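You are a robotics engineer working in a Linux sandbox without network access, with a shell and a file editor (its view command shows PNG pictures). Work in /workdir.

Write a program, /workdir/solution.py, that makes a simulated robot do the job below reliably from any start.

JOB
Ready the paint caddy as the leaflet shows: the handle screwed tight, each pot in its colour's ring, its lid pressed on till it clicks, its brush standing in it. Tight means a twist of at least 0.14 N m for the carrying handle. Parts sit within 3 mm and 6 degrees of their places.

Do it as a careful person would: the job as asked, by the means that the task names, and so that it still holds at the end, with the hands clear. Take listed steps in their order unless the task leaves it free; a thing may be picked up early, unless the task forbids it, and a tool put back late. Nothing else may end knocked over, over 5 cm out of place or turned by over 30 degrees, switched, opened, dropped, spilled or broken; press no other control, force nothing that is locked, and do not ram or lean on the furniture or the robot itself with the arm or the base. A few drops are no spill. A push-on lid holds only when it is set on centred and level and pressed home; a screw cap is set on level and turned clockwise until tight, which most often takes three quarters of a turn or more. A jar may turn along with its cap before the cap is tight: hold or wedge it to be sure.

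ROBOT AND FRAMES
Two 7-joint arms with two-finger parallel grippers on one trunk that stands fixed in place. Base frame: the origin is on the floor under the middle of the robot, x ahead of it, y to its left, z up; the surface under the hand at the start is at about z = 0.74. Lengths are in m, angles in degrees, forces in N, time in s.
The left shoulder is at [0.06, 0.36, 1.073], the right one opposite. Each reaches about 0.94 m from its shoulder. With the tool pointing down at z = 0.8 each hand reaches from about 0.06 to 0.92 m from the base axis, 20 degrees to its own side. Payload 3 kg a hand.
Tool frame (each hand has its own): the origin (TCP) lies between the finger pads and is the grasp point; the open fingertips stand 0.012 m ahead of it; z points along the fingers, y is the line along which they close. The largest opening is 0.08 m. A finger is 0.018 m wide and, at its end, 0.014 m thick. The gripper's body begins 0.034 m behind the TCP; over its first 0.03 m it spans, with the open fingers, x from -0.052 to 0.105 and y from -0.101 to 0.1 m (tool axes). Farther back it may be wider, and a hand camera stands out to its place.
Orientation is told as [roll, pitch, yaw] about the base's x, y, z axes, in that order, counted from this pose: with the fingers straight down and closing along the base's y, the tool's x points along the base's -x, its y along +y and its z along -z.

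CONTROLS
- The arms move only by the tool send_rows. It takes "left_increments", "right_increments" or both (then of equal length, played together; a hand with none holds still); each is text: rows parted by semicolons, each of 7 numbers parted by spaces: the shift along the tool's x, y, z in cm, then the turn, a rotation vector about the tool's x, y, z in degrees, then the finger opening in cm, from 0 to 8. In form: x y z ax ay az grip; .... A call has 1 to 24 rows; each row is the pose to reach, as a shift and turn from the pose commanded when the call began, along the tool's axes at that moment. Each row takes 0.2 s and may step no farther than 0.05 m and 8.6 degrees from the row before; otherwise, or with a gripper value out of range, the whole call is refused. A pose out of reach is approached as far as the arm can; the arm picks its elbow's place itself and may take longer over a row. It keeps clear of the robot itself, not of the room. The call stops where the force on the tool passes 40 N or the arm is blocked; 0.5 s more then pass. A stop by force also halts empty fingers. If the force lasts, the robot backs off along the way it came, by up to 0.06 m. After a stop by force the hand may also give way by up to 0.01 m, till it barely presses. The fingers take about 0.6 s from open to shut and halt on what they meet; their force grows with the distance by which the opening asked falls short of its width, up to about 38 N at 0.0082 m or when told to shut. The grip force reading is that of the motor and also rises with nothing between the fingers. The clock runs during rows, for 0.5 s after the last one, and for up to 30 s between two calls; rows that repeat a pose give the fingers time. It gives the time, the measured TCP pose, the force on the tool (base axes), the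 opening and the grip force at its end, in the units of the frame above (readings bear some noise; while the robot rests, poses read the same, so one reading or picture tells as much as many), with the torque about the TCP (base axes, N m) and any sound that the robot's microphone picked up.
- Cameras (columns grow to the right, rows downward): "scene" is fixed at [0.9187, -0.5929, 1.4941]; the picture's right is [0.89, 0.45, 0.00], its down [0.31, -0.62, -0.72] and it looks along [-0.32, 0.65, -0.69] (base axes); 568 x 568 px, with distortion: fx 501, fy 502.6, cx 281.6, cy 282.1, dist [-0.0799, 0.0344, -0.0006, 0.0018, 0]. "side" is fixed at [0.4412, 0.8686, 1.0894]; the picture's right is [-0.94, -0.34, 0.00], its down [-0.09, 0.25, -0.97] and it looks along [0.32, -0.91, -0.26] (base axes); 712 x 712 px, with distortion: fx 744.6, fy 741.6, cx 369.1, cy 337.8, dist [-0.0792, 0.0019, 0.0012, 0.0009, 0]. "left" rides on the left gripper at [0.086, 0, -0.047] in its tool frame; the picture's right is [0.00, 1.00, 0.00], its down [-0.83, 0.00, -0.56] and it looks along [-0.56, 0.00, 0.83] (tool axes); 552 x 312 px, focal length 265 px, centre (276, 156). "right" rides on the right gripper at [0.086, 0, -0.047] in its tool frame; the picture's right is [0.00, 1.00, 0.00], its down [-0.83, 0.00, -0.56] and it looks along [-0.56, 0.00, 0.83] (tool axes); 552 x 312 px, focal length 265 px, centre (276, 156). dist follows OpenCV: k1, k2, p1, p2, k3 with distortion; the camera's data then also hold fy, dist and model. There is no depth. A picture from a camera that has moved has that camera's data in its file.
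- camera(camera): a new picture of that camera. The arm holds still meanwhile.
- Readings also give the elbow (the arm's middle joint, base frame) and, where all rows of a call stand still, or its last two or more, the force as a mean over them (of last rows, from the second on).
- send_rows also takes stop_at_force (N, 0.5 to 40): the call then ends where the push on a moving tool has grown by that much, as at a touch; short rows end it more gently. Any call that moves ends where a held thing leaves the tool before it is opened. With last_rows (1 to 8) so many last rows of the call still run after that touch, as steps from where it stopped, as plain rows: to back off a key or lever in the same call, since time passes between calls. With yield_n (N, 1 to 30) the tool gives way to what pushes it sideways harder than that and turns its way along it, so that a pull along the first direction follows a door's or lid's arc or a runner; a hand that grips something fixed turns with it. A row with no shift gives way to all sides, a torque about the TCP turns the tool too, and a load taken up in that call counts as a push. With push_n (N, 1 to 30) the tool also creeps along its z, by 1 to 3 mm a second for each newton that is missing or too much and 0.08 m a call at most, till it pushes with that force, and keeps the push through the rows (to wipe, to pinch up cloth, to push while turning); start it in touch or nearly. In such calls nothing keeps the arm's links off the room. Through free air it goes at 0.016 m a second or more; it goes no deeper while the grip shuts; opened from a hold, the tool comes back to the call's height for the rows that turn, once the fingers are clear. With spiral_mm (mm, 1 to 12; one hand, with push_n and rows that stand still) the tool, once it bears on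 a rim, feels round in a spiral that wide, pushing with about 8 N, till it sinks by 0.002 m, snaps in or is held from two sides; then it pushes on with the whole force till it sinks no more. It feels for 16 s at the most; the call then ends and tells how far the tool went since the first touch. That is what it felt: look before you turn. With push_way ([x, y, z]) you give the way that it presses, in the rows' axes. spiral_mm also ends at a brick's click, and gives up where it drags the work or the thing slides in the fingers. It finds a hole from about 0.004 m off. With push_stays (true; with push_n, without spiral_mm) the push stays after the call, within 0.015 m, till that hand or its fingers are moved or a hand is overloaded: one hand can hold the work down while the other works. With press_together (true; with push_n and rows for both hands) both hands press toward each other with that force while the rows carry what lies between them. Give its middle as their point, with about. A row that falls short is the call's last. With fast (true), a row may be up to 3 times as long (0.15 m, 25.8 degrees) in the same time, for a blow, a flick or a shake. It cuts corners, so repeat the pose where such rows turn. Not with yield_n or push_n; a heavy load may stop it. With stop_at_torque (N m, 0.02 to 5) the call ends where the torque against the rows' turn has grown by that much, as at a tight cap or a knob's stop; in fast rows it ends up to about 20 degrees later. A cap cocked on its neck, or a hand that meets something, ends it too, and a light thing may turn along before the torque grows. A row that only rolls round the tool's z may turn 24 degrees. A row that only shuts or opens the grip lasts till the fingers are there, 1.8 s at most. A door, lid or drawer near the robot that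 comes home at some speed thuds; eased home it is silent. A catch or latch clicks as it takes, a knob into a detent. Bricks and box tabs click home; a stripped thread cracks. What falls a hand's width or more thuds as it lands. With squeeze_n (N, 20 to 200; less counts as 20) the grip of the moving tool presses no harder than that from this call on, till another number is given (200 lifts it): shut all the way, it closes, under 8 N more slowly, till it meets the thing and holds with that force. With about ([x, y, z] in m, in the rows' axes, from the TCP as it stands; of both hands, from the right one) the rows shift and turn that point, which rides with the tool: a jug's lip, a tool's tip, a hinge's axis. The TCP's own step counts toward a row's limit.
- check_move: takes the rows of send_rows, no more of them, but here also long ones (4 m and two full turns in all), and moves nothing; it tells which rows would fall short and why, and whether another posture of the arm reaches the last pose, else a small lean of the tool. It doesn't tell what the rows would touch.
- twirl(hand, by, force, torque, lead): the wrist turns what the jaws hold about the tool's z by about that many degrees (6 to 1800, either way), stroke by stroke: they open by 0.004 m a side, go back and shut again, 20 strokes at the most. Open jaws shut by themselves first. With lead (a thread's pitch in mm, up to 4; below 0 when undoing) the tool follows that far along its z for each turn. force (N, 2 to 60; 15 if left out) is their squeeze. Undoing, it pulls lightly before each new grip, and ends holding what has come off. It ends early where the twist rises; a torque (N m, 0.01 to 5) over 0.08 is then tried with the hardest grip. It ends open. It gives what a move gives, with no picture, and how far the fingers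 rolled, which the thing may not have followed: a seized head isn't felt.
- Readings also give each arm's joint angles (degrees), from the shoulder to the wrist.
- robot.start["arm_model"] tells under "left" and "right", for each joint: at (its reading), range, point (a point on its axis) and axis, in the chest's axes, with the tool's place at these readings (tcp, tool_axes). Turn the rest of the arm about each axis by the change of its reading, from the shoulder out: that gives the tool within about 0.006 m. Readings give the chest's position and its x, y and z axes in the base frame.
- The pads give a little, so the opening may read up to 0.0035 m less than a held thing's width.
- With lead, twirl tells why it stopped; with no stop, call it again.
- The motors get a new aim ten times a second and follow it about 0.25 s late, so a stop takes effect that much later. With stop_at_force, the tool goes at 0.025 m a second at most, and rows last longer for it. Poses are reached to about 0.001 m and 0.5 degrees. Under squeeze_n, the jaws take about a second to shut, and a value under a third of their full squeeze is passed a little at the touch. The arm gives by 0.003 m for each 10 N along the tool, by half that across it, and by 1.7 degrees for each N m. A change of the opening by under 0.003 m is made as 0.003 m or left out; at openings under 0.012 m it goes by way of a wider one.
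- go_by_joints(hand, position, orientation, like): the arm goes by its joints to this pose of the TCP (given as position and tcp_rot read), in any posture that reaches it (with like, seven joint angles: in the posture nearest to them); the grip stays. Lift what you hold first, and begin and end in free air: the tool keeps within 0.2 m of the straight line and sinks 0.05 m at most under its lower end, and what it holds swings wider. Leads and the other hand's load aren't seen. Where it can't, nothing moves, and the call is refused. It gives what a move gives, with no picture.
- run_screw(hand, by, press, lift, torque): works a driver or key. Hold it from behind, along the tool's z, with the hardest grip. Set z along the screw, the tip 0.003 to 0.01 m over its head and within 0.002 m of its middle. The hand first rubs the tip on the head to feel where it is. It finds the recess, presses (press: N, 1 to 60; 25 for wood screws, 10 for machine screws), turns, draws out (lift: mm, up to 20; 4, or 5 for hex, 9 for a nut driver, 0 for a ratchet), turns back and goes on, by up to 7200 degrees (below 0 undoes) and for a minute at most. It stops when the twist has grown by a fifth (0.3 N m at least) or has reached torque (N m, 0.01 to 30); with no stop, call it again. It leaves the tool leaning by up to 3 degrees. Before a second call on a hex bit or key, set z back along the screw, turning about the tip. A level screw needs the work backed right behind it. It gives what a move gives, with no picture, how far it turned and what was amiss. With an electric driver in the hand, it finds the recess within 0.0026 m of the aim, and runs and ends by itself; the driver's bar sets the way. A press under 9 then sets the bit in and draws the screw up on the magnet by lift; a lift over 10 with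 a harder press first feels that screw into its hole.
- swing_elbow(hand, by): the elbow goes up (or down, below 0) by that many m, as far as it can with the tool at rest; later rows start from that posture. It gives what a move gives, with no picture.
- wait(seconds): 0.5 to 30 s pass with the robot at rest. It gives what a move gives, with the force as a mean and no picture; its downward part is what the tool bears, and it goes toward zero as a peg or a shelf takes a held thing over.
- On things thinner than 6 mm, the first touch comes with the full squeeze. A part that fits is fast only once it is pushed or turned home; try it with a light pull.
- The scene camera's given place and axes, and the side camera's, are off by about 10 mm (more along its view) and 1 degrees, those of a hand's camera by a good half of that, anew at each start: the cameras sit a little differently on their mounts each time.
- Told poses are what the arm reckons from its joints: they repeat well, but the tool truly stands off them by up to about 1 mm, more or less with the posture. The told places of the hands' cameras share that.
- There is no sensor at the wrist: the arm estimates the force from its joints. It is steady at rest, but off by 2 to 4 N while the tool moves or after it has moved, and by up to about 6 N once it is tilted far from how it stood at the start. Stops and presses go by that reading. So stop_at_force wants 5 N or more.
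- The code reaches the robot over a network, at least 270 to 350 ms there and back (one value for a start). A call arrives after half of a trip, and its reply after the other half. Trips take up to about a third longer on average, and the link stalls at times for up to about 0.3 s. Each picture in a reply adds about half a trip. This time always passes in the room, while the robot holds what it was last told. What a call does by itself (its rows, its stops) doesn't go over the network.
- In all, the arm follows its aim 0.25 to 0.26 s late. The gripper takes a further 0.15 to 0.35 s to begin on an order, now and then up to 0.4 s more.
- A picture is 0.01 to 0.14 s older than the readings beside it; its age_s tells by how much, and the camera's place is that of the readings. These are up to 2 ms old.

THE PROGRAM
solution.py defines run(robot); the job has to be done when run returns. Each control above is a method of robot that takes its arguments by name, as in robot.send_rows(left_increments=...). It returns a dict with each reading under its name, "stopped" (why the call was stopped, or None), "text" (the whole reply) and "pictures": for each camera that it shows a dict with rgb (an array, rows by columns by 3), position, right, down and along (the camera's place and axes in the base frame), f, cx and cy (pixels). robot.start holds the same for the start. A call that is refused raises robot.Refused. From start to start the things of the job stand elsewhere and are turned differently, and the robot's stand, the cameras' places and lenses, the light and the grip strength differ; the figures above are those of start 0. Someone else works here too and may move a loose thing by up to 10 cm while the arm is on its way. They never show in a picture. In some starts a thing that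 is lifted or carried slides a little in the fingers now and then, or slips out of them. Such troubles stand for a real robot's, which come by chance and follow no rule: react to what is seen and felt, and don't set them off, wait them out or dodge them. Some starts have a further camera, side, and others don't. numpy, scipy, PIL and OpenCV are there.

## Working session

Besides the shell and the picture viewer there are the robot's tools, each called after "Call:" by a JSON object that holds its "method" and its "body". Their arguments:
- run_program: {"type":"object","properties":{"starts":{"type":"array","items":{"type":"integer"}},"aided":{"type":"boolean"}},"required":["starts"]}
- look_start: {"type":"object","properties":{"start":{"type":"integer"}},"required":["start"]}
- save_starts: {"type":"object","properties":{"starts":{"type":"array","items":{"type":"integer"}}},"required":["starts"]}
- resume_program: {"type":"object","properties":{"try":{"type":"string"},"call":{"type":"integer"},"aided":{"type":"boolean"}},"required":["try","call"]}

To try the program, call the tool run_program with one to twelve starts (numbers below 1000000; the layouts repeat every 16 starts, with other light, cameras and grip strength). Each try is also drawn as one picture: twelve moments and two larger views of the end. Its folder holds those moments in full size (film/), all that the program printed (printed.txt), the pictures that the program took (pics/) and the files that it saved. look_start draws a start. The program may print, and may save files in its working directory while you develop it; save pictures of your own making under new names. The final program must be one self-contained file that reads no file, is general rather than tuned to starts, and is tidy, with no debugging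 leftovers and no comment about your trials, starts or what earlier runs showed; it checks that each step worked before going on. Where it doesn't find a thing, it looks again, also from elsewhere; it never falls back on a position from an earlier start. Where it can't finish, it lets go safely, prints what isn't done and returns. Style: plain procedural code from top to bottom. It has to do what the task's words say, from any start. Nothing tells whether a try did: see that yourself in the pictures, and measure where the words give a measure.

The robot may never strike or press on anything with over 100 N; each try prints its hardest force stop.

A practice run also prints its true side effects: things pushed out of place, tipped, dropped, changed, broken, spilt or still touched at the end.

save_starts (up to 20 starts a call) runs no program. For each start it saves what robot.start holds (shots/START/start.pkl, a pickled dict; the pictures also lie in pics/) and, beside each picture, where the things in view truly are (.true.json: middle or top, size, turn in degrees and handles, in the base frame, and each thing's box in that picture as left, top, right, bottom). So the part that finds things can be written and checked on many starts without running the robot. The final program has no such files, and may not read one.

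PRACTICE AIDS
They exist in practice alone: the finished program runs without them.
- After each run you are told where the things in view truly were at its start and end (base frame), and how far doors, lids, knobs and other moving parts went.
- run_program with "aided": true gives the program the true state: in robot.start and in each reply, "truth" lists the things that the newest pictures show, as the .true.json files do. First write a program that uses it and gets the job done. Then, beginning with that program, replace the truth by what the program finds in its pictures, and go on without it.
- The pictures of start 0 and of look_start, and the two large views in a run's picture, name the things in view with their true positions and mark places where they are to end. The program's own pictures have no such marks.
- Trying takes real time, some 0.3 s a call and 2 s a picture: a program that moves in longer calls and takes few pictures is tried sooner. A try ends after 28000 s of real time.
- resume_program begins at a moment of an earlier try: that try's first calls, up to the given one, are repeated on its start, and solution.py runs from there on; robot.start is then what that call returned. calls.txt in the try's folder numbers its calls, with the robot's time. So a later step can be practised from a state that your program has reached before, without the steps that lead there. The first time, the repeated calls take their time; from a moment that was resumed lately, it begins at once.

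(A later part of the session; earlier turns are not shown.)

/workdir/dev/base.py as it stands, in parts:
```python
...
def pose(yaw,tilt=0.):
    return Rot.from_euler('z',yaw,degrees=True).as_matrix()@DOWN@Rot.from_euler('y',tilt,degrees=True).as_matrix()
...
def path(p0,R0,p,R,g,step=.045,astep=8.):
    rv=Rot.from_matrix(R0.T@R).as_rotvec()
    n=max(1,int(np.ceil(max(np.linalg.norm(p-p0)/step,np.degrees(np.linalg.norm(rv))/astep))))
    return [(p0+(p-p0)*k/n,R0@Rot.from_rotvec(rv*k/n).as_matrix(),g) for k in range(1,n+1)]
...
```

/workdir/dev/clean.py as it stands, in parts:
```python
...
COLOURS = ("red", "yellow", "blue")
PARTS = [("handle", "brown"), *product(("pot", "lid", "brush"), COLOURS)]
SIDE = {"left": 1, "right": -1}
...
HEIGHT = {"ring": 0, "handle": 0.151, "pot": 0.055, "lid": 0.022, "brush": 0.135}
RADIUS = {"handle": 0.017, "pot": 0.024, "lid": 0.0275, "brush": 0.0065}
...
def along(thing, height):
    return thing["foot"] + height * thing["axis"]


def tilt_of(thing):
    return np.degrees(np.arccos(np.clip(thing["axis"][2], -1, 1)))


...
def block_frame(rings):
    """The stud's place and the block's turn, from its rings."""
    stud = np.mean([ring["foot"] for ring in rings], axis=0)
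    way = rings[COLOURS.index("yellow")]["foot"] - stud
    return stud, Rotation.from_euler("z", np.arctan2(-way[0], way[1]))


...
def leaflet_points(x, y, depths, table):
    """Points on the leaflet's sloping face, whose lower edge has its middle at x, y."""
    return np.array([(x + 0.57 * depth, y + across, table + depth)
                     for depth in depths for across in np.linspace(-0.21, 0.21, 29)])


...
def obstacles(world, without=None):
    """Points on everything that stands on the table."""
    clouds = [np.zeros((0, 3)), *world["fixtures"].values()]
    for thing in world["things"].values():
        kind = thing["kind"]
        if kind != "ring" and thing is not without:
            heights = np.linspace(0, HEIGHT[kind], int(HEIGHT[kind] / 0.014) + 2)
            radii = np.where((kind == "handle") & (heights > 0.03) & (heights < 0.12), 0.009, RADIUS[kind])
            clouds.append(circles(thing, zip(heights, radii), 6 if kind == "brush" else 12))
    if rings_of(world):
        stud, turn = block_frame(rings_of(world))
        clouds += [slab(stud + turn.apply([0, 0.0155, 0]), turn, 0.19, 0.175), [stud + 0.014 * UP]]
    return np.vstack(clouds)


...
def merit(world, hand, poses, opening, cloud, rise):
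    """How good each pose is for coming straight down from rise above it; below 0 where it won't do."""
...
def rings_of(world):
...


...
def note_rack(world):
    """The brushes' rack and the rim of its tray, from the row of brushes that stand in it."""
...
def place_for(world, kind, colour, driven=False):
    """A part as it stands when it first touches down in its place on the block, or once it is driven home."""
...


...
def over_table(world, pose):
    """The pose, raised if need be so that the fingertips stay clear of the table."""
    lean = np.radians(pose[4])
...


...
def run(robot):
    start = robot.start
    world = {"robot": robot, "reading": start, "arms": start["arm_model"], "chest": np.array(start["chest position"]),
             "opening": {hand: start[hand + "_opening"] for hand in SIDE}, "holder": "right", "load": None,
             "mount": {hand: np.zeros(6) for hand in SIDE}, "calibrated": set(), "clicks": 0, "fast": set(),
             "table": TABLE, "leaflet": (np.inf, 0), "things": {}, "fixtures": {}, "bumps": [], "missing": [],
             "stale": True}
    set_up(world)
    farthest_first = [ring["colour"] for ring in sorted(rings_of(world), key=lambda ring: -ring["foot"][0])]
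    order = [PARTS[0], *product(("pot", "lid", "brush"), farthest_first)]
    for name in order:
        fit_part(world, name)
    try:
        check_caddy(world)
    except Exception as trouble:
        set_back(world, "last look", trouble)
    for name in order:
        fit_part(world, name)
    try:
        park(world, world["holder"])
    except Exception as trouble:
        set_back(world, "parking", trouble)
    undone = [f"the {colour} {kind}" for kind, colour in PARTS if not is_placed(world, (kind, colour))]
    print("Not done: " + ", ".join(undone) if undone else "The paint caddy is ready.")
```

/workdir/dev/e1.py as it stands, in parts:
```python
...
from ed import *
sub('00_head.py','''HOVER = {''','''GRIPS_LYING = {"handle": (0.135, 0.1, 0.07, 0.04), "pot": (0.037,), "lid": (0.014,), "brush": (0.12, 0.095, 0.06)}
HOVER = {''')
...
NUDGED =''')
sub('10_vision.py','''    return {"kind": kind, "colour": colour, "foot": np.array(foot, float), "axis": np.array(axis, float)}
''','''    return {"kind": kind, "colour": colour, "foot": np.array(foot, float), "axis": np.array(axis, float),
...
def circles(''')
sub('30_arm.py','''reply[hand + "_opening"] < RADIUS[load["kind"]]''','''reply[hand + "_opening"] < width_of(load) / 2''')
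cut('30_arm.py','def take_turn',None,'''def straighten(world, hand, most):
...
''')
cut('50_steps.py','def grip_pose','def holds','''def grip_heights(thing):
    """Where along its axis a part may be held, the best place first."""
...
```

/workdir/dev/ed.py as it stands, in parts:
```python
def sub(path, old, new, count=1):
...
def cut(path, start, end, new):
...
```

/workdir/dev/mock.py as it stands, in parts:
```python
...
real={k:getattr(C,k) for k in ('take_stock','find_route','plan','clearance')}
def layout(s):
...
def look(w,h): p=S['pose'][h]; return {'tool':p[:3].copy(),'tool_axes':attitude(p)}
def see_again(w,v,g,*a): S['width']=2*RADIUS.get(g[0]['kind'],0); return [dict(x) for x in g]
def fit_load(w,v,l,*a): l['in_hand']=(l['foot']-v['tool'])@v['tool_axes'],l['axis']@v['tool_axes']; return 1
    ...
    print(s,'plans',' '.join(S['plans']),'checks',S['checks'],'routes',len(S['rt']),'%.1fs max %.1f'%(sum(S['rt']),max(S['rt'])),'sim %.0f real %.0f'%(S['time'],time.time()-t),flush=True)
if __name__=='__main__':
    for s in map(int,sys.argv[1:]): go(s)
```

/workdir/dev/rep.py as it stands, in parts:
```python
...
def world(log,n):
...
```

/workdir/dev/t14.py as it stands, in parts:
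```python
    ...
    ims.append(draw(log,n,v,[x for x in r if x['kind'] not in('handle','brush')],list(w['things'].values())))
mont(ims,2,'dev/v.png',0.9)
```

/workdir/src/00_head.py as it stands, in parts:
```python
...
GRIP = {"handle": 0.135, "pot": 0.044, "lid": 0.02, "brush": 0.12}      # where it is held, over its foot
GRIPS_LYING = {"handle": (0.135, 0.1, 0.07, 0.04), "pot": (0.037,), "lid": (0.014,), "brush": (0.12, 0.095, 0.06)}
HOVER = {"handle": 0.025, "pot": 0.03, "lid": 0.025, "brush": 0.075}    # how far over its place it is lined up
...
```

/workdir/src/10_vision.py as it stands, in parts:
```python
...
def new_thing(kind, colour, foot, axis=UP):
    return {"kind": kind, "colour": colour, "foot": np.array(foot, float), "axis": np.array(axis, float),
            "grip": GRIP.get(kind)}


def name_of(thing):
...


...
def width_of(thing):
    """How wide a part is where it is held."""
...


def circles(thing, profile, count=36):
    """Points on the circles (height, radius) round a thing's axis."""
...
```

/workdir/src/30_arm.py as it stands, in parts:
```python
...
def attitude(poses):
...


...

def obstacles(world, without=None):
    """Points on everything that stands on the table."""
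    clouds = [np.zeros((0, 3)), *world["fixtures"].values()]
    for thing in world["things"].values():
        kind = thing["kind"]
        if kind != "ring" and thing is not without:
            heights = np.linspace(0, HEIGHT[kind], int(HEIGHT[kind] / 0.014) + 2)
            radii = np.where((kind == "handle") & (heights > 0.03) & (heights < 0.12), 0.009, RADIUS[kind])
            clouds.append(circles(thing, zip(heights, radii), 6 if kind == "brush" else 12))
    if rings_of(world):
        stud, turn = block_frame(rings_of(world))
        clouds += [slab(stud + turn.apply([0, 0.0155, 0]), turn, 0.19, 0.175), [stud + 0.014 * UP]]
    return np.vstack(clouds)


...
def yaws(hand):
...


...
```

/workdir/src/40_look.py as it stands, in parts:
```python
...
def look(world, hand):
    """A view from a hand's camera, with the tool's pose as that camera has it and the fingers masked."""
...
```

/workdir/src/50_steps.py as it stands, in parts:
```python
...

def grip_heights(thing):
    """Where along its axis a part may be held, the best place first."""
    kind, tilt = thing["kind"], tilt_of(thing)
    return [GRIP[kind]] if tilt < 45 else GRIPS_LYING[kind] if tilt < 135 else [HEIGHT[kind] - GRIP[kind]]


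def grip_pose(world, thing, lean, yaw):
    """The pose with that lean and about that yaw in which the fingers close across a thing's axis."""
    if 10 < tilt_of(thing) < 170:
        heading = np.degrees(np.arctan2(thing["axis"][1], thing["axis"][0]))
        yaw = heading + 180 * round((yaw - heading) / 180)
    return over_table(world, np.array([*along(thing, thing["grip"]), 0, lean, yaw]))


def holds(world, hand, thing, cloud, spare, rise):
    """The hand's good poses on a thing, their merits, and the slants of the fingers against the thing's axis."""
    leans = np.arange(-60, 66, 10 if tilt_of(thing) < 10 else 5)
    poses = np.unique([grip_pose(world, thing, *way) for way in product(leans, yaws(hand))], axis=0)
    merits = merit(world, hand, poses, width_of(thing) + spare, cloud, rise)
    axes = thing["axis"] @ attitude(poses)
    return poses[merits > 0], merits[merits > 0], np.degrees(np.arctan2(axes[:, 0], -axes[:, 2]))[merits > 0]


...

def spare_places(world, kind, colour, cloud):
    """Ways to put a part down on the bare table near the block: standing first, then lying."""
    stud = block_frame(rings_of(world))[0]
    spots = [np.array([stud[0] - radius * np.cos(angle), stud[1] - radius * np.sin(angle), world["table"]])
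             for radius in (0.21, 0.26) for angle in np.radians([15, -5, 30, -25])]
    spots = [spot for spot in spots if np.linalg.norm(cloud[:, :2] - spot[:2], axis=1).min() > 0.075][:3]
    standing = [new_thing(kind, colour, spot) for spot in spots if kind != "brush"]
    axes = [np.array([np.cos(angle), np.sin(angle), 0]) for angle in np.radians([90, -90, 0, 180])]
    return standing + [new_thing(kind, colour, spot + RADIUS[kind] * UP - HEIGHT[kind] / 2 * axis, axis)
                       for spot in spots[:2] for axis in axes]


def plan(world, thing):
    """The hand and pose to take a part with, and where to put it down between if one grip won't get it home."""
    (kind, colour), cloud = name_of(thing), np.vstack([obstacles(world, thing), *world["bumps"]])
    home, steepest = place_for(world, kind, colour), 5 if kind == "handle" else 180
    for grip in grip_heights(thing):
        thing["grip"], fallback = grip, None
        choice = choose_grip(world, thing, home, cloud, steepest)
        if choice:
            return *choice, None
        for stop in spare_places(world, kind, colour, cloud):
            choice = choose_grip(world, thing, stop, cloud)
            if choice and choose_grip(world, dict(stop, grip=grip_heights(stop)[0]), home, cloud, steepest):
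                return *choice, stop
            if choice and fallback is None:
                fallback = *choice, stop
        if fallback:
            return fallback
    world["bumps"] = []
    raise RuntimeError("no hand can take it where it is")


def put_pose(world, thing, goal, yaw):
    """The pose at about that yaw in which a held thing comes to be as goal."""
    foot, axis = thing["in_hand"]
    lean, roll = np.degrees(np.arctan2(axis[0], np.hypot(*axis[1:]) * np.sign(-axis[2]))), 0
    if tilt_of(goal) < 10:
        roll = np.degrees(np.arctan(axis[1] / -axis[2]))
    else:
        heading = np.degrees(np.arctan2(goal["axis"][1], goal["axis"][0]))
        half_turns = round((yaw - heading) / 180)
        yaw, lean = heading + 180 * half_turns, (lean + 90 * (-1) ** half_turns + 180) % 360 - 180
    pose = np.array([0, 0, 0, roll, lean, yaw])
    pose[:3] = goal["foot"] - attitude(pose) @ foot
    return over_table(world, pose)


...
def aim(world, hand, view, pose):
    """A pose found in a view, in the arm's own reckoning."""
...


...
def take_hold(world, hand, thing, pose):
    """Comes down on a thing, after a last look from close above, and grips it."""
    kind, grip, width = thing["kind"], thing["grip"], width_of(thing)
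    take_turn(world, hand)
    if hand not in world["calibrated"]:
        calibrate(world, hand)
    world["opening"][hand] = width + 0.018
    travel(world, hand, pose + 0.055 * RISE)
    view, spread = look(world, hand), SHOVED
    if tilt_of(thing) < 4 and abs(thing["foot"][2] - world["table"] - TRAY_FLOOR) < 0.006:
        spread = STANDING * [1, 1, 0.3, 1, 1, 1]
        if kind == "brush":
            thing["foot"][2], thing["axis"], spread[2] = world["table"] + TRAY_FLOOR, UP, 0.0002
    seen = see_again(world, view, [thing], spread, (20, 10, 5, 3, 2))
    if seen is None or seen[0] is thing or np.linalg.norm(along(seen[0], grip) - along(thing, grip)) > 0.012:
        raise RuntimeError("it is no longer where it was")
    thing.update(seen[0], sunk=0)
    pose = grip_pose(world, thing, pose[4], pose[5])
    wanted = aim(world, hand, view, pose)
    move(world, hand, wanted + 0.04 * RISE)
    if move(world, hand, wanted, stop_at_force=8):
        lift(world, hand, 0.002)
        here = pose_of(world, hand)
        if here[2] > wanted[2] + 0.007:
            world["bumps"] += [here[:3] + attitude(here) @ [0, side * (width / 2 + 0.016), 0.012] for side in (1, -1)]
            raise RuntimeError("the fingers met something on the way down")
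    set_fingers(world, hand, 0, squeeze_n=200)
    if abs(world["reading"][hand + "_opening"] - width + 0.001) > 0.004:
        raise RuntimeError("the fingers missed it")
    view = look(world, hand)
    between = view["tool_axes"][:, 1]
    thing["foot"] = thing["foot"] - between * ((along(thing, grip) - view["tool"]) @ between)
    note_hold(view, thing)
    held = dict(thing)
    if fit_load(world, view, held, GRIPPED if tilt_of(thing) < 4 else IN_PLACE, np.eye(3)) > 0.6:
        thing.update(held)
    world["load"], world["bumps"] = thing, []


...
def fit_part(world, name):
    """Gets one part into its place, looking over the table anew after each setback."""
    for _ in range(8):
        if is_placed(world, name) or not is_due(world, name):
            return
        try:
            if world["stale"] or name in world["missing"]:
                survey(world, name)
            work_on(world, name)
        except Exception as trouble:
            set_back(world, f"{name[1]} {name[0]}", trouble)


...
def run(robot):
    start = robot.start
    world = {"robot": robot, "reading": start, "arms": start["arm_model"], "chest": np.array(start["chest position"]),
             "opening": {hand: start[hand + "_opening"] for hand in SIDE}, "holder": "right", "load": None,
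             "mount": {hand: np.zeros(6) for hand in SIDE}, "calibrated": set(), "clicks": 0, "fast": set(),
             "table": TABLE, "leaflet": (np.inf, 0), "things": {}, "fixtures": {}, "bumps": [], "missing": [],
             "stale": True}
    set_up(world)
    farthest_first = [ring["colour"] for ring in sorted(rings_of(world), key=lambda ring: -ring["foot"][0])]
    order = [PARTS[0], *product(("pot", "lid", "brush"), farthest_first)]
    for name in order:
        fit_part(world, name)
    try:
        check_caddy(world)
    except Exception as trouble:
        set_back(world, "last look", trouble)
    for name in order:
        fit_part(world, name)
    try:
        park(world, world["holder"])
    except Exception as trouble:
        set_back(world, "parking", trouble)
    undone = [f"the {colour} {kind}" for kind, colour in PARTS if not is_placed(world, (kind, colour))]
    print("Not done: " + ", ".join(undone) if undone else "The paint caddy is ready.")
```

```bash
cd /workdir; sed -i "s/S\['width'\]=2\*RADIUS.get(g\[0\]\['kind'\],0)/S['width']=width_of(g[0]) if g[0]['kind']!='ring' else S['width']/" dev/mock.py; cat > dev/t18.py <<'E'
import sys; sys.path.insert(0,'dev')
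import mock as M
from clean import *
import clean as C, copy, time, collections
rng=np.random.default_rng(int(sys.argv[2])); kind=sys.argv[1]; res=collections.Counter()
for s in range(16):
    st,things,lf=M.layout(s)
    for trial in range(3):
        w={"arms":st["arm_model"],"chest":np.array(st["chest position"]),"holder":"left","table":0.74,"things":copy.deepcopy(things),"fixtures":{},"bumps":[],"load":None}
        if lf is not None: w['fixtures']['leaflet']=leaflet_points(*lf,np.arange(0,0.27,0.015),0.74)
        note_rack(w)
        order=[PARTS[0],*product(("pot","lid","brush"),COLOURS)]
        name=(kind,'brown' if kind=='handle' else COLOURS[rng.integers(3)])
        for n in order[:order.index(name)]: w['things'][n].update(place_for(w,*n,driven=True),placed=True)
        t=w['things'][name]; a=t['foot'].copy(); b=place_for(w,*name)['foot']; cloud=obstacles(w,t)
        for _ in range(200):
            mid=a+(b-a)*rng.random()+rng.normal(size=3)*0.04; ang=rng.random()*6.283; ax=np.array([np.cos(ang),np.sin(ang),0])
            st_,tu=block_frame(rings_of(w)); loc=tu.inv().apply(mid-st_)-[0,0.0155,0]
            mid[2]=(0.77 if (abs(loc[:2])<[0.09,0.085]).all() else 0.742)+RADIUS[kind]
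            t.update(foot=mid-HEIGHT[kind]/2*ax,axis=ax)
            pts=np.array([along(t,h) for h in np.linspace(0,HEIGHT[kind],12)])
            c2=cloud[cloud[:,2]>mid[2]-RADIUS[kind]+0.002]
            if np.linalg.norm((c2[:,None]-pts)[...,:2],axis=2).min()>RADIUS[kind]+0.002: break
        t0=time.time()
        try: h,p,stop=M.real['plan'](w,t); r='%s grip %.3f %s'%(h,t['grip'],'direct' if stop is None else 'stand' if tilt_of(stop)<1 else 'lie')
        except RuntimeError as e: r='FAIL'; print(s,name,mid.round(3),ax.round(2),'stud',st_.round(3),'%.1fs'%(time.time()-t0))
        res[r.split(' ',1)[-1]]+=1
print(kind,dict(res))
E
(python3 dev/t18.py handle 0; python3 dev/t18.py pot 0) > /tmp/a.txt 2>&1 & (python3 dev/t18.py brush 0;  python3 dev/t18.py lid 0) > /tmp/b.txt 2>&1; wait; cat /tmp/a.txt /tmp/b.txt
```

```text
3 ('handle', 'brown') [0.765 0.386 0.759] [-0.06  1.    0.  ] stud [0.665 0.181 0.77 ] 4.4s
9 ('handle', 'brown') [0.765 0.364 0.759] [-0.94 -0.35  0.  ] stud [0.671 0.101 0.77 ] 4.8s
10 ('handle', 'brown') [0.797 0.374 0.759] [-0.01 -1.    0.  ] stud [0.659 0.156 0.77 ] 4.5s
handle {'grip 0.135 stand': 26, 'grip 0.135 lie': 8, 'grip 0.070 lie': 4, 'FAIL': 3, 'grip 0.100 stand': 3, 'grip 0.100 lie': 4}
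2 ('pot', 'red') [0.613 0.484 0.766] [ 0.96 -0.28  0.  ] stud [0.663 0.198 0.77 ] 1.1s
3 ('pot', 'blue') [0.76  0.323 0.766] [-0.11 -0.99  0.  ] stud [0.665 0.181 0.77 ] 1.2s
4 ('pot', 'blue') [0.624 0.22  0.794] [-0.57 -0.82  0.  ] stud [0.648 0.175 0.77 ] 1.3s
8 ('pot', 'blue') [0.835 0.194 0.794] [-0.74  0.68  0.  ] stud [0.74  0.129 0.77 ] 1.1s
9 ('pot', 'red') [0.611 0.227 0.766] [-0.97 -0.26  0.  ] stud [0.671 0.101 0.77 ] 1.2s
9 ('pot', 'red') [0.619 0.278 0.766] [-0.89  0.46  0.  ] stud [0.671 0.101 0.77 ] 1.1s
pot {'grip 0.037 lie': 14, 'grip 0.037 direct': 27, 'FAIL': 6, 'grip 0.037 stand': 1}
0 ('brush', 'blue') [0.627 0.041 0.776] [0.32 0.95 0.  ] stud [0.695 0.098 0.77 ] 3.4s
1 ('brush', 'yellow') [0.619 0.013 0.748] [ 0.95 -0.32  0.  ] stud [0.682 0.153 0.77 ] 3.0s
1 ('brush', 'red') [ 0.746 -0.081  0.748] [-0.9  -0.43  0.  ] stud [0.682 0.153 0.77 ] 2.9s
1 ('brush', 'yellow') [0.684 0.069 0.776] [0.92 0.38 0.  ] stud [0.682 0.153 0.77 ] 3.5s
2 ('brush', 'blue') [0.73  0.117 0.748] [0.9  0.43 0.  ] stud [0.663 0.198 0.77 ] 3.0s
2 ('brush', 'red') [0.61  0.083 0.748] [ 1.   -0.07  0.  ] stud [0.663 0.198 0.77 ] 3.3s
3 ('brush', 'blue') [ 0.665 -0.028  0.748] [1. 0. 0.] stud [0.665 0.181 0.77 ] 2.9s
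3 ('brush', 'blue') [0.636 0.007 0.748] [-1.   -0.08  0.  ] stud [0.665 0.181 0.77 ] 3.1s
4 ('brush', 'red') [ 0.746 -0.054  0.748] [1.   0.03 0.  ] stud [0.648 0.175 0.77 ] 2.9s
5 ('brush', 'red') [0.749 0.019 0.748] [-0.89 -0.46  0.  ] stud [0.65  0.116 0.77 ] 3.1s
5 ('brush', 'yellow') [0.584 0.027 0.776] [-0.64  0.77  0.  ] stud [0.65  0.116 0.77 ] 3.4s
6 ('brush', 'yellow') [0.628 0.008 0.748] [ 0.99 -0.11  0.  ] stud [0.621 0.173 0.77 ] 3.1s
7 ('brush', 'red') [0.737 0.12  0.748] [0.71 0.71 0.  ] stud [0.679 0.219 0.77 ] 3.0s
8 ('brush', 'red') [0.704 0.024 0.748] [ 0.85 -0.53  0.  ] stud [0.74  0.129 0.77 ] 2.9s
9 ('brush', 'blue') [0.814 0.059 0.748] [ 0.59 -0.81  0.  ] stud [0.671 0.101 0.77 ] 2.4s
9 ('brush', 'blue') [ 0.663 -0.138  0.748] [0.97 0.26 0.  ] stud [0.671 0.101 0.77 ] 2.6s
10 ('brush', 'blue') [ 0.724 -0.064  0.748] [-0.96  0.28  0.  ] stud [0.659 0.156 0.77 ] 2.7s
10 ('brush', 'red') [ 0.893 -0.112  0.748] [-0.11  0.99  0.  ] stud [0.659 0.156 0.77 ] 2.2s
10 ('brush', 'yellow') [0.568 0.122 0.776] [ 0.63 -0.77  0.  ] stud [0.659 0.156 0.77 ] 3.2s
11 ('brush', 'red') [ 0.795 -0.108  0.748] [0.99 0.11 0.  ] stud [0.716 0.171 0.77 ] 2.6s
12 ('brush', 'yellow') [ 0.636 -0.063  0.748] [-0.96  0.29  0.  ] stud [0.671 0.218 0.77 ] 2.8s
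13 ('brush', 'yellow') [0.483 0.212 0.748] [ 0.2  -0.98  0.  ] stud [0.62 0.17 0.77] 3.1s
14 ('brush', 'yellow') [ 0.666 -0.194  0.748] [0.97 0.22 0.  ] stud [0.665 0.142 0.77 ] 2.7s
15 ('brush', 'blue') [0.611 0.158 0.776] [-0.74 -0.68  0.  ] stud [0.665 0.09  0.77 ] 3.5s
15 ('brush', 'yellow') [0.586 0.006 0.776] [-0.76  0.65  0.  ] stud [0.665 0.09  0.77 ] 3.5s
brush {'grip 0.095 lie': 3, 'grip 0.120 direct': 10, 'FAIL': 25, 'grip 0.060 lie': 3, 'grip 0.095 direct': 2, 'grip 0.120 lie': 5}
1 ('lid', 'yellow') [0.544 0.064 0.77 ] [-0.83  0.55  0.  ] stud [0.682 0.153 0.77 ] 1.2s
1 ('lid', 'red') [0.712 0.072 0.798] [0.93 0.36 0.  ] stud [0.682 0.153 0.77 ] 1.3s
3 ('lid', 'blue') [0.733 0.175 0.798] [0.58 0.82 0.  ] stud [0.665 0.181 0.77 ] 1.4s
3 ('lid', 'red') [ 0.682 -0.061  0.77 ] [ 0.99 -0.12  0.  ] stud [0.665 0.181 0.77 ] 1.4s
5 ('lid', 'yellow') [ 0.651 -0.027  0.77 ] [-0.92 -0.4   0.  ] stud [0.65  0.116 0.77 ] 1.3s
6 ('lid', 'blue') [0.647 0.031 0.77 ] [-1.    0.09  0.  ] stud [0.621 0.173 0.77 ] 1.4s
7 ('lid', 'blue') [0.797 0.095 0.77 ] [0.46 0.89 0.  ] stud [0.679 0.219 0.77 ] 1.4s
7 ('lid', 'blue') [0.775 0.116 0.77 ] [ 0.2  -0.98  0.  ] stud [0.679 0.219 0.77 ] 1.3s
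8 ('lid', 'blue') [0.869 0.005 0.77 ] [0.02 1.   0.  ] stud [0.74  0.129 0.77 ] 1.1s
9 ('lid', 'yellow') [ 0.643 -0.17   0.77 ] [1.   0.07 0.  ] stud [0.671 0.101 0.77 ] 1.4s
9 ('lid', 'yellow') [ 0.657 -0.015  0.77 ] [0.98 0.2  0.  ] stud [0.671 0.101 0.77 ] 1.4s
10 ('lid', 'red') [ 0.673 -0.09   0.77 ] [-1.   -0.02  0.  ] stud [0.659 0.156 0.77 ] 1.4s
13 ('lid', 'blue') [0.705 0.072 0.77 ] [-0.91 -0.41  0.  ] stud [0.62 0.17 0.77] 1.3s
14 ('lid', 'yellow') [0.583 0.095 0.798] [-0.55  0.84  0.  ] stud [0.665 0.142 0.77 ] 1.4s
lid {'grip 0.014 direct': 16, 'grip 0.014 lie': 18, 'FAIL': 14}
```

```bash
cd /workdir; for f in runs/*/full.txt runs/*/printed.txt; do if grep -q "left the tool" $f; then echo == $f; grep -B4 -A1 "left the tool" $f | cut -c1-220; fi; done | head -80; grep -l "left the tool" runs/*/calls.txt
```

```text
== runs/014_start14/full.txt
  #596 l n=1  t=997 p=465.0 143.7 797.5 r=-0.2 50.0 89.4 F=-1.3 2.2 2.2 Tz=0.06 o=30.6/0 
  #597 l n=3 _force=8 t=1000 p=464.9 143.8 757.6 r=0.7 50.0 90.1 F=-0.3 1.9 2.5 Tz=-0.03 o=30.6/0 
  #598 l n=1 eeze_n=200 t=1001 p=464.9 143.6 756.6 r=0.7 49.9 90.1 F=-0.8 2.3 2.6 Tz=-0.01 o=11.6/35 
  #599 l n=3  t=1003 p=464.0 143.5 802.0 r=0.8 49.9 90.1 F=-1.5 3.0 1.2 Tz=0.08 o=11.6/35 
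  #601 l n=24  t=1007 p=543.0 169.9 919.1 r=0.6 1.4 9.1 F=0.4 0.7 0.2 Tz=-0.04 o=0.0/27 STOP ['stopped in row 14 (left hand): the held thing left the tool; the commanded pose is now the measured one']
blue brush: it slipped out of the fingers
--
  #675 l n=24  t=1126 p=486.8 152.2 904.9 r=0.1 12.9 62.2 F=0.7 3.7 -0.3 Tz=0.08 o=11.9/35 
  #676 l n=8  t=1128 p=463.5 148.0 802.7 r=0.2 26.6 90.4 F=-1.5 2.8 1.3 Tz=-0.15 o=11.9/35 
  #677 picture left
  load share 0.85 n 123 in hand 107.9 0.5 56.0 slant -62.2 y -0.3 blue brush foot 463.5 27.9 800.3 ax 0.0 57.3 | true 464 133 804 tilt 92 err -0.5 -37.7 -1.5
  #678 l n=2  t=1131 p=463.8 146.4 777.5 r=-0.2 27.8 90.2 F=-1.9 2.4 2.0 Tz=0.10 o=0.0/28 STOP ['stopped in row 2 (left hand): the held thing left the tool; the commanded pose is now the measured one']
  #680 l n=20  t=1136 p=579.9 420.3 1050.4 r=-0.1 0.3 -0.1 F=0.4 2.6 0.0 Tz=-0.07 o=0.0/27 
== runs/017_start7/full.txt
  #285 l n=1 eeze_n=200 t=544 p=644.5 435.4 785.7 r=-0.2 -20.0 40.2 F=-0.9 -0.7 0.8 Tz=0.17 o=47.4/28 
  #286 picture left
  held 0.93 n 95 in hand 15.2 0.0 40.8 slant -20.3 yellow pot foot 644.0 435.8 743.5 ax -0.0 0.0 s0.87 | true 645 435 771 tilt 0 err -1.0 0.8 0.0
  #287 l n=3  t=546 p=644.7 434.8 831.0 r=0.2 -19.9 40.0 F=0.3 0.0 -0.6 Tz=-0.06 o=47.4/28 
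  #289 l n=15  t=548 p=642.9 397.1 880.2 r=0.1 -20.2 40.0 F=0.4 0.8 0.4 Tz=0.01 o=37.4/0 STOP ['stopped in row 5 (left hand): the held thing left the tool; the commanded pose is now the measured one']
yellow pot: it slipped out of the fingers
== runs/012_start1/printed.txt
  see True share 0.97 n 143 yellow pot foot 613.9 394.3 744.0 ax -0.0 -0.0 | true 615 394 771 tilt 0 err -1.1 0.3 0.5
  #559 l n=1  t=432 p=615.1 393.5 827.0 r=0.0 -20.0 39.8 F=0.1 0.6 -0.5 Tz=0.17 o=65.9/0 
  #560 l n=3 _force=8 t=434 p=615.2 393.1 787.6 r=-0.1 -20.0 40.4 F=1.2 0.4 -1.4 Tz=0.06 o=65.9/0 
  #561 l n=1 eeze_n=200 t=436 p=615.2 393.1 787.4 r=-0.1 -20.0 40.4 F=1.2 0.4 -1.5 Tz=0.06 o=47.7/29 
  #562 l n=3  t=438 p=614.8 393.3 832.5 r=-0.2 -20.0 40.4 F=0.3 0.7 -1.3 Tz=-0.06 o=37.6/0 STOP ['stopped in row 3 (left hand): the held thing left the tool; the commanded pose is now the measured one']
yellow pot: stopped in row 3 (left hand): the held thing left the tool; the commanded pose is now the measured one
  #564 l n=24  t=444 p=482.3 155.1 832.5 r=-0.3 -19.8 -119.8 F=1.9 2.1 -1.1 Tz=-0.06 o=0.0/21 
```

```bash
cd /workdir; for r in 017_start6 017_start7; do echo == $r; grep -A22 "^DROP" runs/$r/full.txt | grep -v "^  #[0-9]" | grep -v "^--" | cut -c1-150 | awk '/^DROP/{print; split($0,a,"'"'"'"); k=a[2]; c=a[4]} $0 ~ "#   " c " " k {print}' ; done
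```

```text
== 017_start6
DROP ('handle', 'brown') 4 31 726 396 806
  #   brown handle foot 723.3 393.6 757.9 ax 0.1 -0.0 s0.97 | true 724 394 833 tilt 0 err -0.6 -0.4 0.4 
DROP ('pot', 'red') 10 11 665 224 802
  #   red pot foot 676.4 233.1 813.2 ax -8.4 -9.0 s0.67 | true 671 229 789 tilt 22 err 1.4 -0.3 -2.7 
DROP ('pot', 'blue') 7 19 687 414 836
  #   blue pot foot 657.6 414.5 767.8 ax -57.2 3.7 s0.91 | true 631 417 768 tilt 90 err -0.8 -0.7 0.0 
DROP ('lid', 'red') 15 21 666 223 965
  #   red lid foot 665.7 223.8 800.3 ax 0.0 -0.0 s0.90 | true 666 224 812 tilt 0 err -0.3 -0.2 -0.7 
DROP ('brush', 'red') 1 18 736 -178 822
  #   red brush foot 733.2 -177.6 745.8 ax -0.1 0.0 s0.90 | true 735 -177 811 tilt 0 err -1.9 -0.5 2.3 
DROP ('brush', 'blue') 3 17 653 -154 824
  #   blue brush foot 651.5 -154.3 745.3 ax 0.1 0.0 s0.75 | true 654 -154 811 tilt 0 err -2.5 -0.2 1.8
== 017_start7
DROP ('handle', 'brown') 22 33 714 284 803
  #   brown handle foot 734.3 288.3 753.0 ax 36.3 44.0 s0.65 | true 783 347 759 tilt 85 err -0.8 -0.6 0.4 
DROP ('pot', 'blue') 3 14 785 505 789
  #   blue pot foot 785.7 505.2 743.3 ax -0.0 0.0 s0.87 | true 786 505 771 tilt 0 err -0.4 0.2 -0.2 
DROP ('lid', 'red') 12 13 740 205 845
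  #   red lid foot 738.3 204.6 800.6 ax 0.0 0.0 s0.93 | true 739 205 812 tilt 0 err -0.7 -0.4 -0.4 
DROP ('brush', 'red') 15 16 740 204 851
  #   red brush foot 738.6 205.3 756.5 ax 0.0 -0.0 s0.66 | true 739 206 824 tilt 0 err -0.4 -0.8 0.0 
DROP ('brush', 'blue') 15 18 664 247 849
  #   blue brush foot 664.6 238.6 770.1 ax -0.1 0.0 s0.80 | true 665 239 837 tilt 0 err -0.6 -0.3 0.6
```

```bash
cd /workdir; cat > dev/t19.py <<'E'
import sys; sys.path.insert(0,'dev')
import mock as M
from clean import *
import clean as C, copy, time, collections
def cases(kind,seed,per=3,others_done=False):
  rng=np.random.default_rng(seed)
  for s in range(16):
    st,things,lf=M.layout(s)
    for trial in range(per):
        w={"arms":st["arm_model"],"chest":np.array(st["chest position"]),"holder":"left","table":0.74,"things":copy.deepcopy(things),"fixtures":{},"bumps":[],"load":None}
        if lf is not None: w['fixtures']['leaflet']=leaflet_points(*lf,np.arange(0,0.27,0.015),0.74)
        note_rack(w)
        far=[r["colour"] for r in sorted(rings_of(w), key=lambda ring: -ring["foot"][0])]
        order=[PARTS[0],*product(("pot","lid","brush"),far)]
        name=(kind,'brown' if kind=='handle' else COLOURS[rng.integers(3)])
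        for n in order[:order.index(name)]: w['things'][n].update(place_for(w,*n,driven=True),placed=True)
        t=w['things'][name]; a=t['foot'].copy(); b=place_for(w,*name)['foot']; cloud=obstacles(w,t)
        for _ in range(200):
            mid=a+(b-a)*rng.random()+rng.normal(size=3)*0.04; ang=rng.random()*6.283; ax=np.array([np.cos(ang),np.sin(ang),0])
            st_,tu=block_frame(rings_of(w)); loc=tu.inv().apply(mid-st_)-[0,0.0155,0]
            mid[2]=(0.77 if (abs(loc[:2])<[0.09,0.085]).all() else 0.742)+RADIUS[kind]
            t.update(foot=mid-HEIGHT[kind]/2*ax,axis=ax)
            pts=np.array([along(t,h) for h in np.linspace(0,HEIGHT[kind],12)])
            c2=cloud[cloud[:,2]>mid[2]-RADIUS[kind]+0.002]
            if np.linalg.norm((c2[:,None]-pts)[...,:2],axis=2).min()>RADIUS[kind]+0.002: break
        yield s,w,t
def least_skew(w,t,grips):
    cloud=obstacles(w,t); head=np.degrees(np.arctan2(t['axis'][1],t['axis'][0]))
    for skew in (0,15,30,45,60,75,90):
        for g in grips:
            for hand in SIDE:
                ys=[head+sg*skew+k*180 for sg in (1,-1) for k in range(-2,3)]; ys=[y for y in ys if -280<=SIDE[hand]*y<=140]
                P=np.array([over_table(w,np.array([*along(t,g),0,l,y])) for l in range(-60,66,5) for y in ys])
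                op=min(0.08,(2*RADIUS[t['kind']]+0.018*np.sin(np.radians(skew)))/max(np.cos(np.radians(skew)),0.3)+0.014) if skew<70 else 0.0
                if (merit(w,hand,P,op,cloud,0.06)>0).any(): return skew
    return -1
if __name__=='__main__':
  kind=sys.argv[1]; res=collections.Counter(); res2=collections.Counter()
  for s,w,t in cases(kind,0):
    grips={'brush':(0.12,0.095,0.07,0.05),'lid':(0.014,),'pot':(0.037,0.02)}[kind]
    a=least_skew(w,t,grips); res[a]+=1
    for n,x in w['things'].items():
        if n[0]==kind and x is not t: x.update(place_for(w,*n,driven=True),placed=True)
    b=a if a==0 else least_skew(w,t,grips); res2[min([v for v in (a,b) if v>=0],default=-1)]+=1
  print(kind,sorted(res.items()),'later',sorted(res2.items()))
E
python3 dev/t19.py brush > /tmp/a.txt 2>&1 & (python3 dev/t19.py lid;python3 dev/t19.py pot) > /tmp/b.txt 2>&1; wait; cat /tmp/a.txt /tmp/b.txt
```

```text
brush [(-1, 6), (0, 23), (15, 8), (30, 3), (45, 1), (60, 3), (75, 4)] later [(-1, 5), (0, 23), (15, 8), (30, 3), (45, 3), (60, 2), (75, 4)]
lid [(-1, 2), (0, 26), (15, 7), (30, 4), (45, 7), (75, 2)] later [(-1, 2), (0, 29), (15, 6), (30, 3), (45, 6), (75, 2)]
pot [(0, 44), (15, 2), (60, 1), (75, 1)] later [(0, 45), (15, 1), (60, 1), (75, 1)]
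```

```bash
cd /workdir; cat > dev/t20.py <<'E'
from t19 import *
ims=[]
for s,w,t in cases('brush',0):
    a=least_skew(w,t,(0.12,0.095,0.07,0.05))
    if a in (0,15,30): continue
    im=np.full((330,250,3),255,np.uint8); px=lambda p:(int((0.35-p[1])*400+0),int((1.05-p[0])*500*0.8))
    for p in sorted(obstacles(w,t),key=lambda p:p[2]):
        h=np.clip((p[2]-0.74)/0.15,0,1); cv2.circle(im,px(p),1,(int(255*(1-h)),int(200*(1-abs(2*h-1))),int(255*h)),-1)
    cv2.line(im,px(t['foot']),px(along(t,0.135)),(0,0,0),2); cv2.circle(im,px(along(t,0.135)),4,(0,0,0),-1)
    cv2.putText(im,'%d skew %d z %.3f'%(s,a,t['foot'][2]),(3,14),0,.45,(0,0,0),1); ims.append(im[:260])
while len(ims)%5: ims.append(ims[0]*0)
cv2.imwrite('dev/v.png',np.vstack([np.hstack(ims[i:i+5]) for i in range(0,len(ims),5)]))
E
python3 dev/t20.py
```

```text
(no output)
```

View /workdir/dev/v.png

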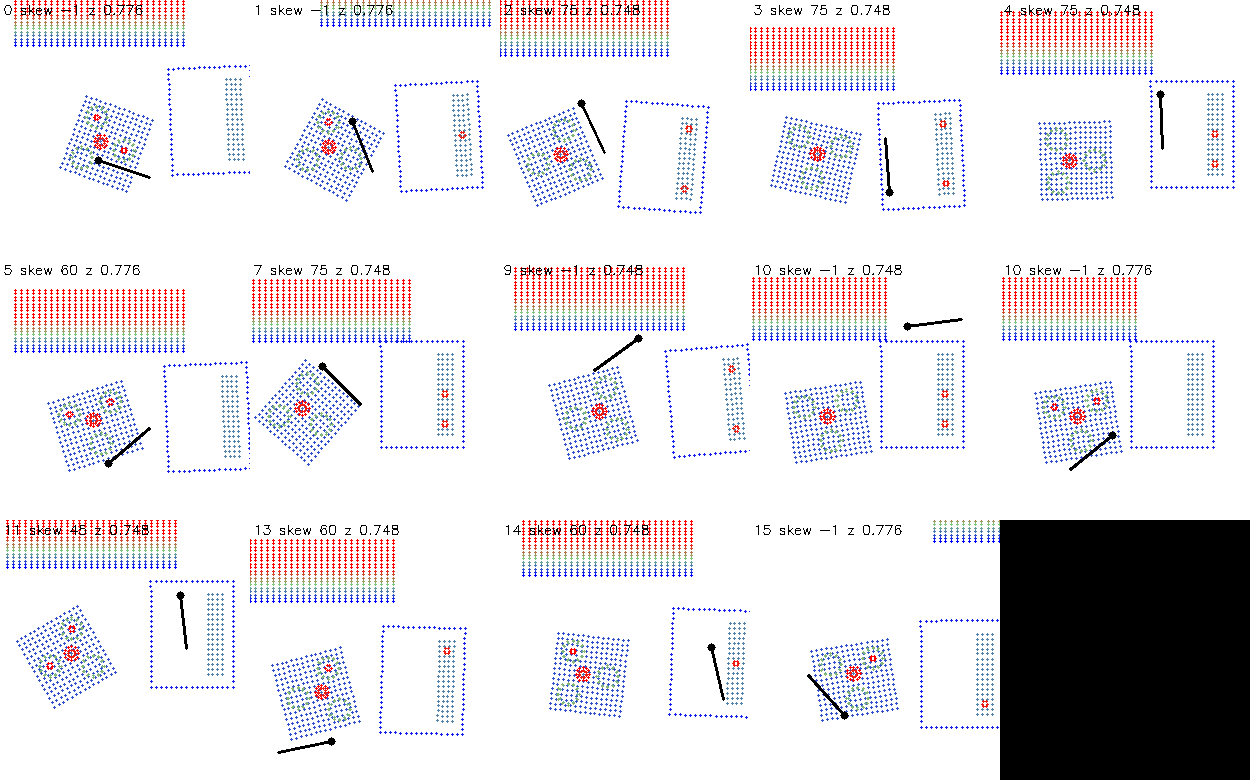

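```bash
cd /workdir; cat > dev/e2.py <<'E'
import sys; sys.path.insert(0,'dev')
from ed import *
sub('00_head.py','"brush": (0.12, 0.095, 0.06)}','"brush": (0.12, 0.095, 0.065, 0.035)}\nSKEWS = {"handle": 40, "pot": 0, "lid": 0, "brush": 60}                 # how askew the fingers may close on it, lying')
sub('10_vision.py','"grip": GRIP.get(kind)}','"grip": GRIP.get(kind), "skew": 0}')
cut('50_steps.py','def grip_heights','def grip_pose','''def ways_to_hold(thing):
    """Copies of a part with a place to hold it by and a skew of the fingers against it, the best way first."""
    kind, tilt = thing["kind"], tilt_of(thing)
    if not 45 < tilt < 135:
        return [dict(thing, skew=0, grip=GRIP[kind] if tilt < 90 else HEIGHT[kind] - GRIP[kind])]
    skews = sorted(range(-SKEWS[kind], SKEWS[kind] + 1, 20), key=abs)
    return [dict(thing, skew=skew, grip=grip) for skew in skews for grip in GRIPS_LYING[kind]]


def swivelled(thing, share=1):
    """A part as it is once fingers that close askew have turned it, or by that share of the way."""
    axis = Rotation.from_euler("z", share * thing["skew"], degrees=True).apply(thing["axis"])
    return dict(thing, foot=along(thing, thing["grip"]) - thing["grip"] * axis, axis=axis, skew=0)


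def swivels_freely(thing, cloud):
    heights = np.linspace(0, HEIGHT[thing["kind"]], 12)[:, None]
    offsets = cloud[:, None] - np.vstack([along(swivelled(thing, share), heights) for share in (0.35, 0.7, 1)])
    return not ((np.linalg.norm(offsets[..., :2], axis=2) < 0.01) & (offsets[..., 2] > 0)).any()


def opening_for(thing):
    return min(width_of(thing) + 0.018 + 0.0008 * abs(thing["skew"]), 0.08)


''')
cut('50_steps.py','def holds','def spare_places','''def holds(world, hand, thing, cloud, opening, rise):
    """The hand's good poses on a thing, their merits, and the slants of the fingers against the thing's axis."""
    leans = np.arange(-60, 66, 10 if tilt_of(thing) < 10 else 5)
    poses = np.unique([grip_pose(world, thing, *way) for way in product(leans, yaws(hand))], axis=0)
    merits = merit(world, hand, poses, opening, cloud, rise)
    axes = thing["axis"] @ attitude(poses)
    return poses[merits > 0], merits[merits > 0], np.degrees(np.arctan2(axes[:, 0], -axes[:, 2]))[merits > 0]


def ways_to_take(world, thing, cloud):
    """Each hand's good poses for taking a thing, with their merits and slants; hands without any are left out."""
    if thing["skew"]:
        if not swivels_freely(thing, cloud):
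            return {}
        cloud = np.vstack([cloud, points_on(thing)])
    takes = {hand: holds(world, hand, swivelled(thing), cloud, opening_for(thing), 0.06) for hand in SIDE}
    return {hand: take for hand, take in takes.items() if len(take[0])}


def choose_grip(world, takes, goal, cloud, steepest=180):
    """The best hand and pose among those for taking a thing so that it can be put down as goal, or None."""
    kind, best, choice = goal["kind"], -np.inf, None
    liked = 0 if kind == "handle" else -20
    for hand, (picks, pick_merits, pick_slants) in takes.items():
        puts, put_merits, put_slants = holds(world, hand, goal, cloud, width_of(goal) + 0.012, HOVER[kind] + 0.01)
        mismatch = abs((pick_slants[:, None] - put_slants + 180) % 360 - 180)
        scores = (np.minimum(pick_merits[:, None], put_merits) + 0.3 * (pick_merits[:, None] + put_merits)
                  - 0.006 * abs(put_slants - liked) - 0.0005 * abs(picks[:, 5:] - puts[:, 5]) - 0.02 * mismatch
                  - 0.15 * (hand != world["holder"]))
        scores[(mismatch > 5.1) | (abs(put_slants) > steepest)] = -np.inf
        if scores.max(initial=-np.inf) > best:
            best, choice = scores.max(), (hand, picks[np.argmax(scores.max(1))])
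        if best > 1.8:
            break
    return choice


''')
cut('50_steps.py','def plan(','def put_pose','''def plan(world, thing):
    """The hand and pose to take a part with, and where to put it down between if one grip won't get it home.
    The way of holding it is noted on the part."""
    (kind, colour), cloud = name_of(thing), np.vstack([obstacles(world, thing), *world["bumps"]])
    home, steepest = place_for(world, kind, colour), 5 if kind == "handle" else 180
    for way in ways_to_hold(thing):
        takes, fallback = ways_to_take(world, way, cloud), None
        thing.update(way)
        choice = choose_grip(world, takes, dict(home, grip=way["grip"]), cloud, steepest)
        if choice:
            return *choice, None
        for stop in spare_places(world, kind, colour, cloud):
            choice = choose_grip(world, takes, dict(stop, grip=way["grip"]), cloud)
            again = ways_to_hold(stop)[0]
            if choice and choose_grip(world, ways_to_take(world, again, cloud), dict(home, grip=again["grip"]), cloud, steepest):
                return *choice, stop
            if choice and fallback is None:
                fallback = *choice, stop
        if fallback:
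            return fallback
    world["bumps"] = []
    raise RuntimeError("no hand can take it where it is")


''')
cut('30_arm.py','def obstacles','    if rings_of(world):','''def points_on(thing):
    kind = thing["kind"]
    heights = np.linspace(0, HEIGHT[kind], int(HEIGHT[kind] / 0.014) + 2)
    radii = np.where((kind == "handle") & (heights > 0.03) & (heights < 0.12), 0.009, RADIUS[kind])
    return circles(thing, zip(heights, radii), 6 if kind == "brush" else 12)


def obstacles(world, without=None):
    """Points on everything that stands on the table."""
    clouds = [np.zeros((0, 3)), *world["fixtures"].values()]
    clouds += [points_on(thing) for thing in world["things"].values() if thing["kind"] != "ring" and thing is not without]
''')
sub('50_steps.py','''world["opening"][hand] = width + 0.018''','''world["opening"][hand] = opening = opening_for(thing)''')
sub('50_steps.py','''    pose = grip_pose(world, thing, pose[4], pose[5])
    wanted = aim(world, hand, view, pose)
''','''    wanted = aim(world, hand, view, grip_pose(world, swivelled(thing), pose[4], pose[5]))
''')
sub('50_steps.py','side * (width / 2 + 0.016)','side * (opening / 2 + 0.007)')
sub('50_steps.py','''    view = look(world, hand)
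    between =''','''    thing.update(swivelled(thing))
    view = look(world, hand)
    between =''')
sub('50_steps.py','''    order = [PARTS[0], *product(("pot", "lid", "brush"), farthest_first)]
''','''    order = [*PARTS[:1] * 2, *product(("pot", "lid", "brush"), farthest_first * 2)]
''')
sub('50_steps.py','''    for _ in range(8):
        if is_placed''','''    for _ in range(5):
        if is_placed''')
E
python3 dev/e2.py; dev/build.sh; sed -i "s/r='%s grip %.3f %s'%(h,t\['grip'\],/r='%s skew %d grip %.3f %s'%(h,abs(t['skew']),t['grip'],/" dev/t18.py
python3 dev/t18.py handle 0 > /tmp/a.txt 2>&1 & python3 dev/t18.py brush 0 > /tmp/b.txt 2>&1; wait; cat /tmp/a.txt /tmp/b.txt
```

```text
1313 dev/clean.py
handle {'skew 0 grip 0.135 stand': 26, 'skew 0 grip 0.135 lie': 8, 'skew 0 grip 0.070 lie': 4, 'skew 20 grip 0.135 stand': 1, 'skew 0 grip 0.100 stand': 3, 'skew 0 grip 0.100 lie': 4, 'skew 20 grip 0.135 lie': 1, 'skew 20 grip 0.040 lie': 1}
0 ('brush', 'blue') [0.627 0.041 0.776] [0.32 0.95 0.  ] stud [0.695 0.098 0.77 ] 2.0s
1 ('brush', 'yellow') [0.684 0.069 0.776] [0.92 0.38 0.  ] stud [0.682 0.153 0.77 ] 1.8s
2 ('brush', 'blue') [0.73  0.117 0.748] [0.9  0.43 0.  ] stud [0.663 0.198 0.77 ] 0.9s
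4 ('brush', 'red') [ 0.746 -0.054  0.748] [1.   0.03 0.  ] stud [0.648 0.175 0.77 ] 1.0s
5 ('brush', 'red') [0.749 0.019 0.748] [-0.89 -0.46  0.  ] stud [0.65  0.116 0.77 ] 1.4s
5 ('brush', 'yellow') [0.584 0.027 0.776] [-0.64  0.77  0.  ] stud [0.65  0.116 0.77 ] 2.6s
6 ('brush', 'yellow') [0.628 0.008 0.748] [ 0.99 -0.11  0.  ] stud [0.621 0.173 0.77 ] 1.0s
7 ('brush', 'red') [0.737 0.12  0.748] [0.71 0.71 0.  ] stud [0.679 0.219 0.77 ] 0.7s
9 ('brush', 'blue') [0.814 0.059 0.748] [ 0.59 -0.81  0.  ] stud [0.671 0.101 0.77 ] 1.5s
10 ('brush', 'red') [ 0.893 -0.112  0.748] [-0.11  0.99  0.  ] stud [0.659 0.156 0.77 ] 1.5s
10 ('brush', 'yellow') [0.568 0.122 0.776] [ 0.63 -0.77  0.  ] stud [0.659 0.156 0.77 ] 2.1s
11 ('brush', 'red') [ 0.795 -0.108  0.748] [0.99 0.11 0.  ] stud [0.716 0.171 0.77 ] 1.7s
12 ('brush', 'yellow') [ 0.636 -0.063  0.748] [-0.96  0.29  0.  ] stud [0.671 0.218 0.77 ] 1.8s
13 ('brush', 'yellow') [0.483 0.212 0.748] [ 0.2  -0.98  0.  ] stud [0.62 0.17 0.77] 1.5s
14 ('brush', 'yellow') [ 0.666 -0.194  0.748] [0.97 0.22 0.  ] stud [0.665 0.142 0.77 ] 1.3s
15 ('brush', 'blue') [0.611 0.158 0.776] [-0.74 -0.68  0.  ] stud [0.665 0.09  0.77 ] 1.5s
brush {'skew 0 grip 0.095 lie': 3, 'skew 0 grip 0.120 direct': 10, 'FAIL': 16, 'skew 0 grip 0.035 lie': 3, 'skew 20 grip 0.065 lie': 1, 'skew 20 grip 0.095 lie': 1, 'skew 0 grip 0.065 lie': 2, 'skew 20 grip 0.120 lie': 1, 'skew 0 grip 0.095 direct': 2, 'skew 60 grip 0.120 lie': 1, 'skew 20 grip 0.120 direct': 1, 'skew 0 grip 0.120 lie': 5, 'skew 40 grip 0.035 lie': 1, 'skew 40 grip 0.120 direct': 1}
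```

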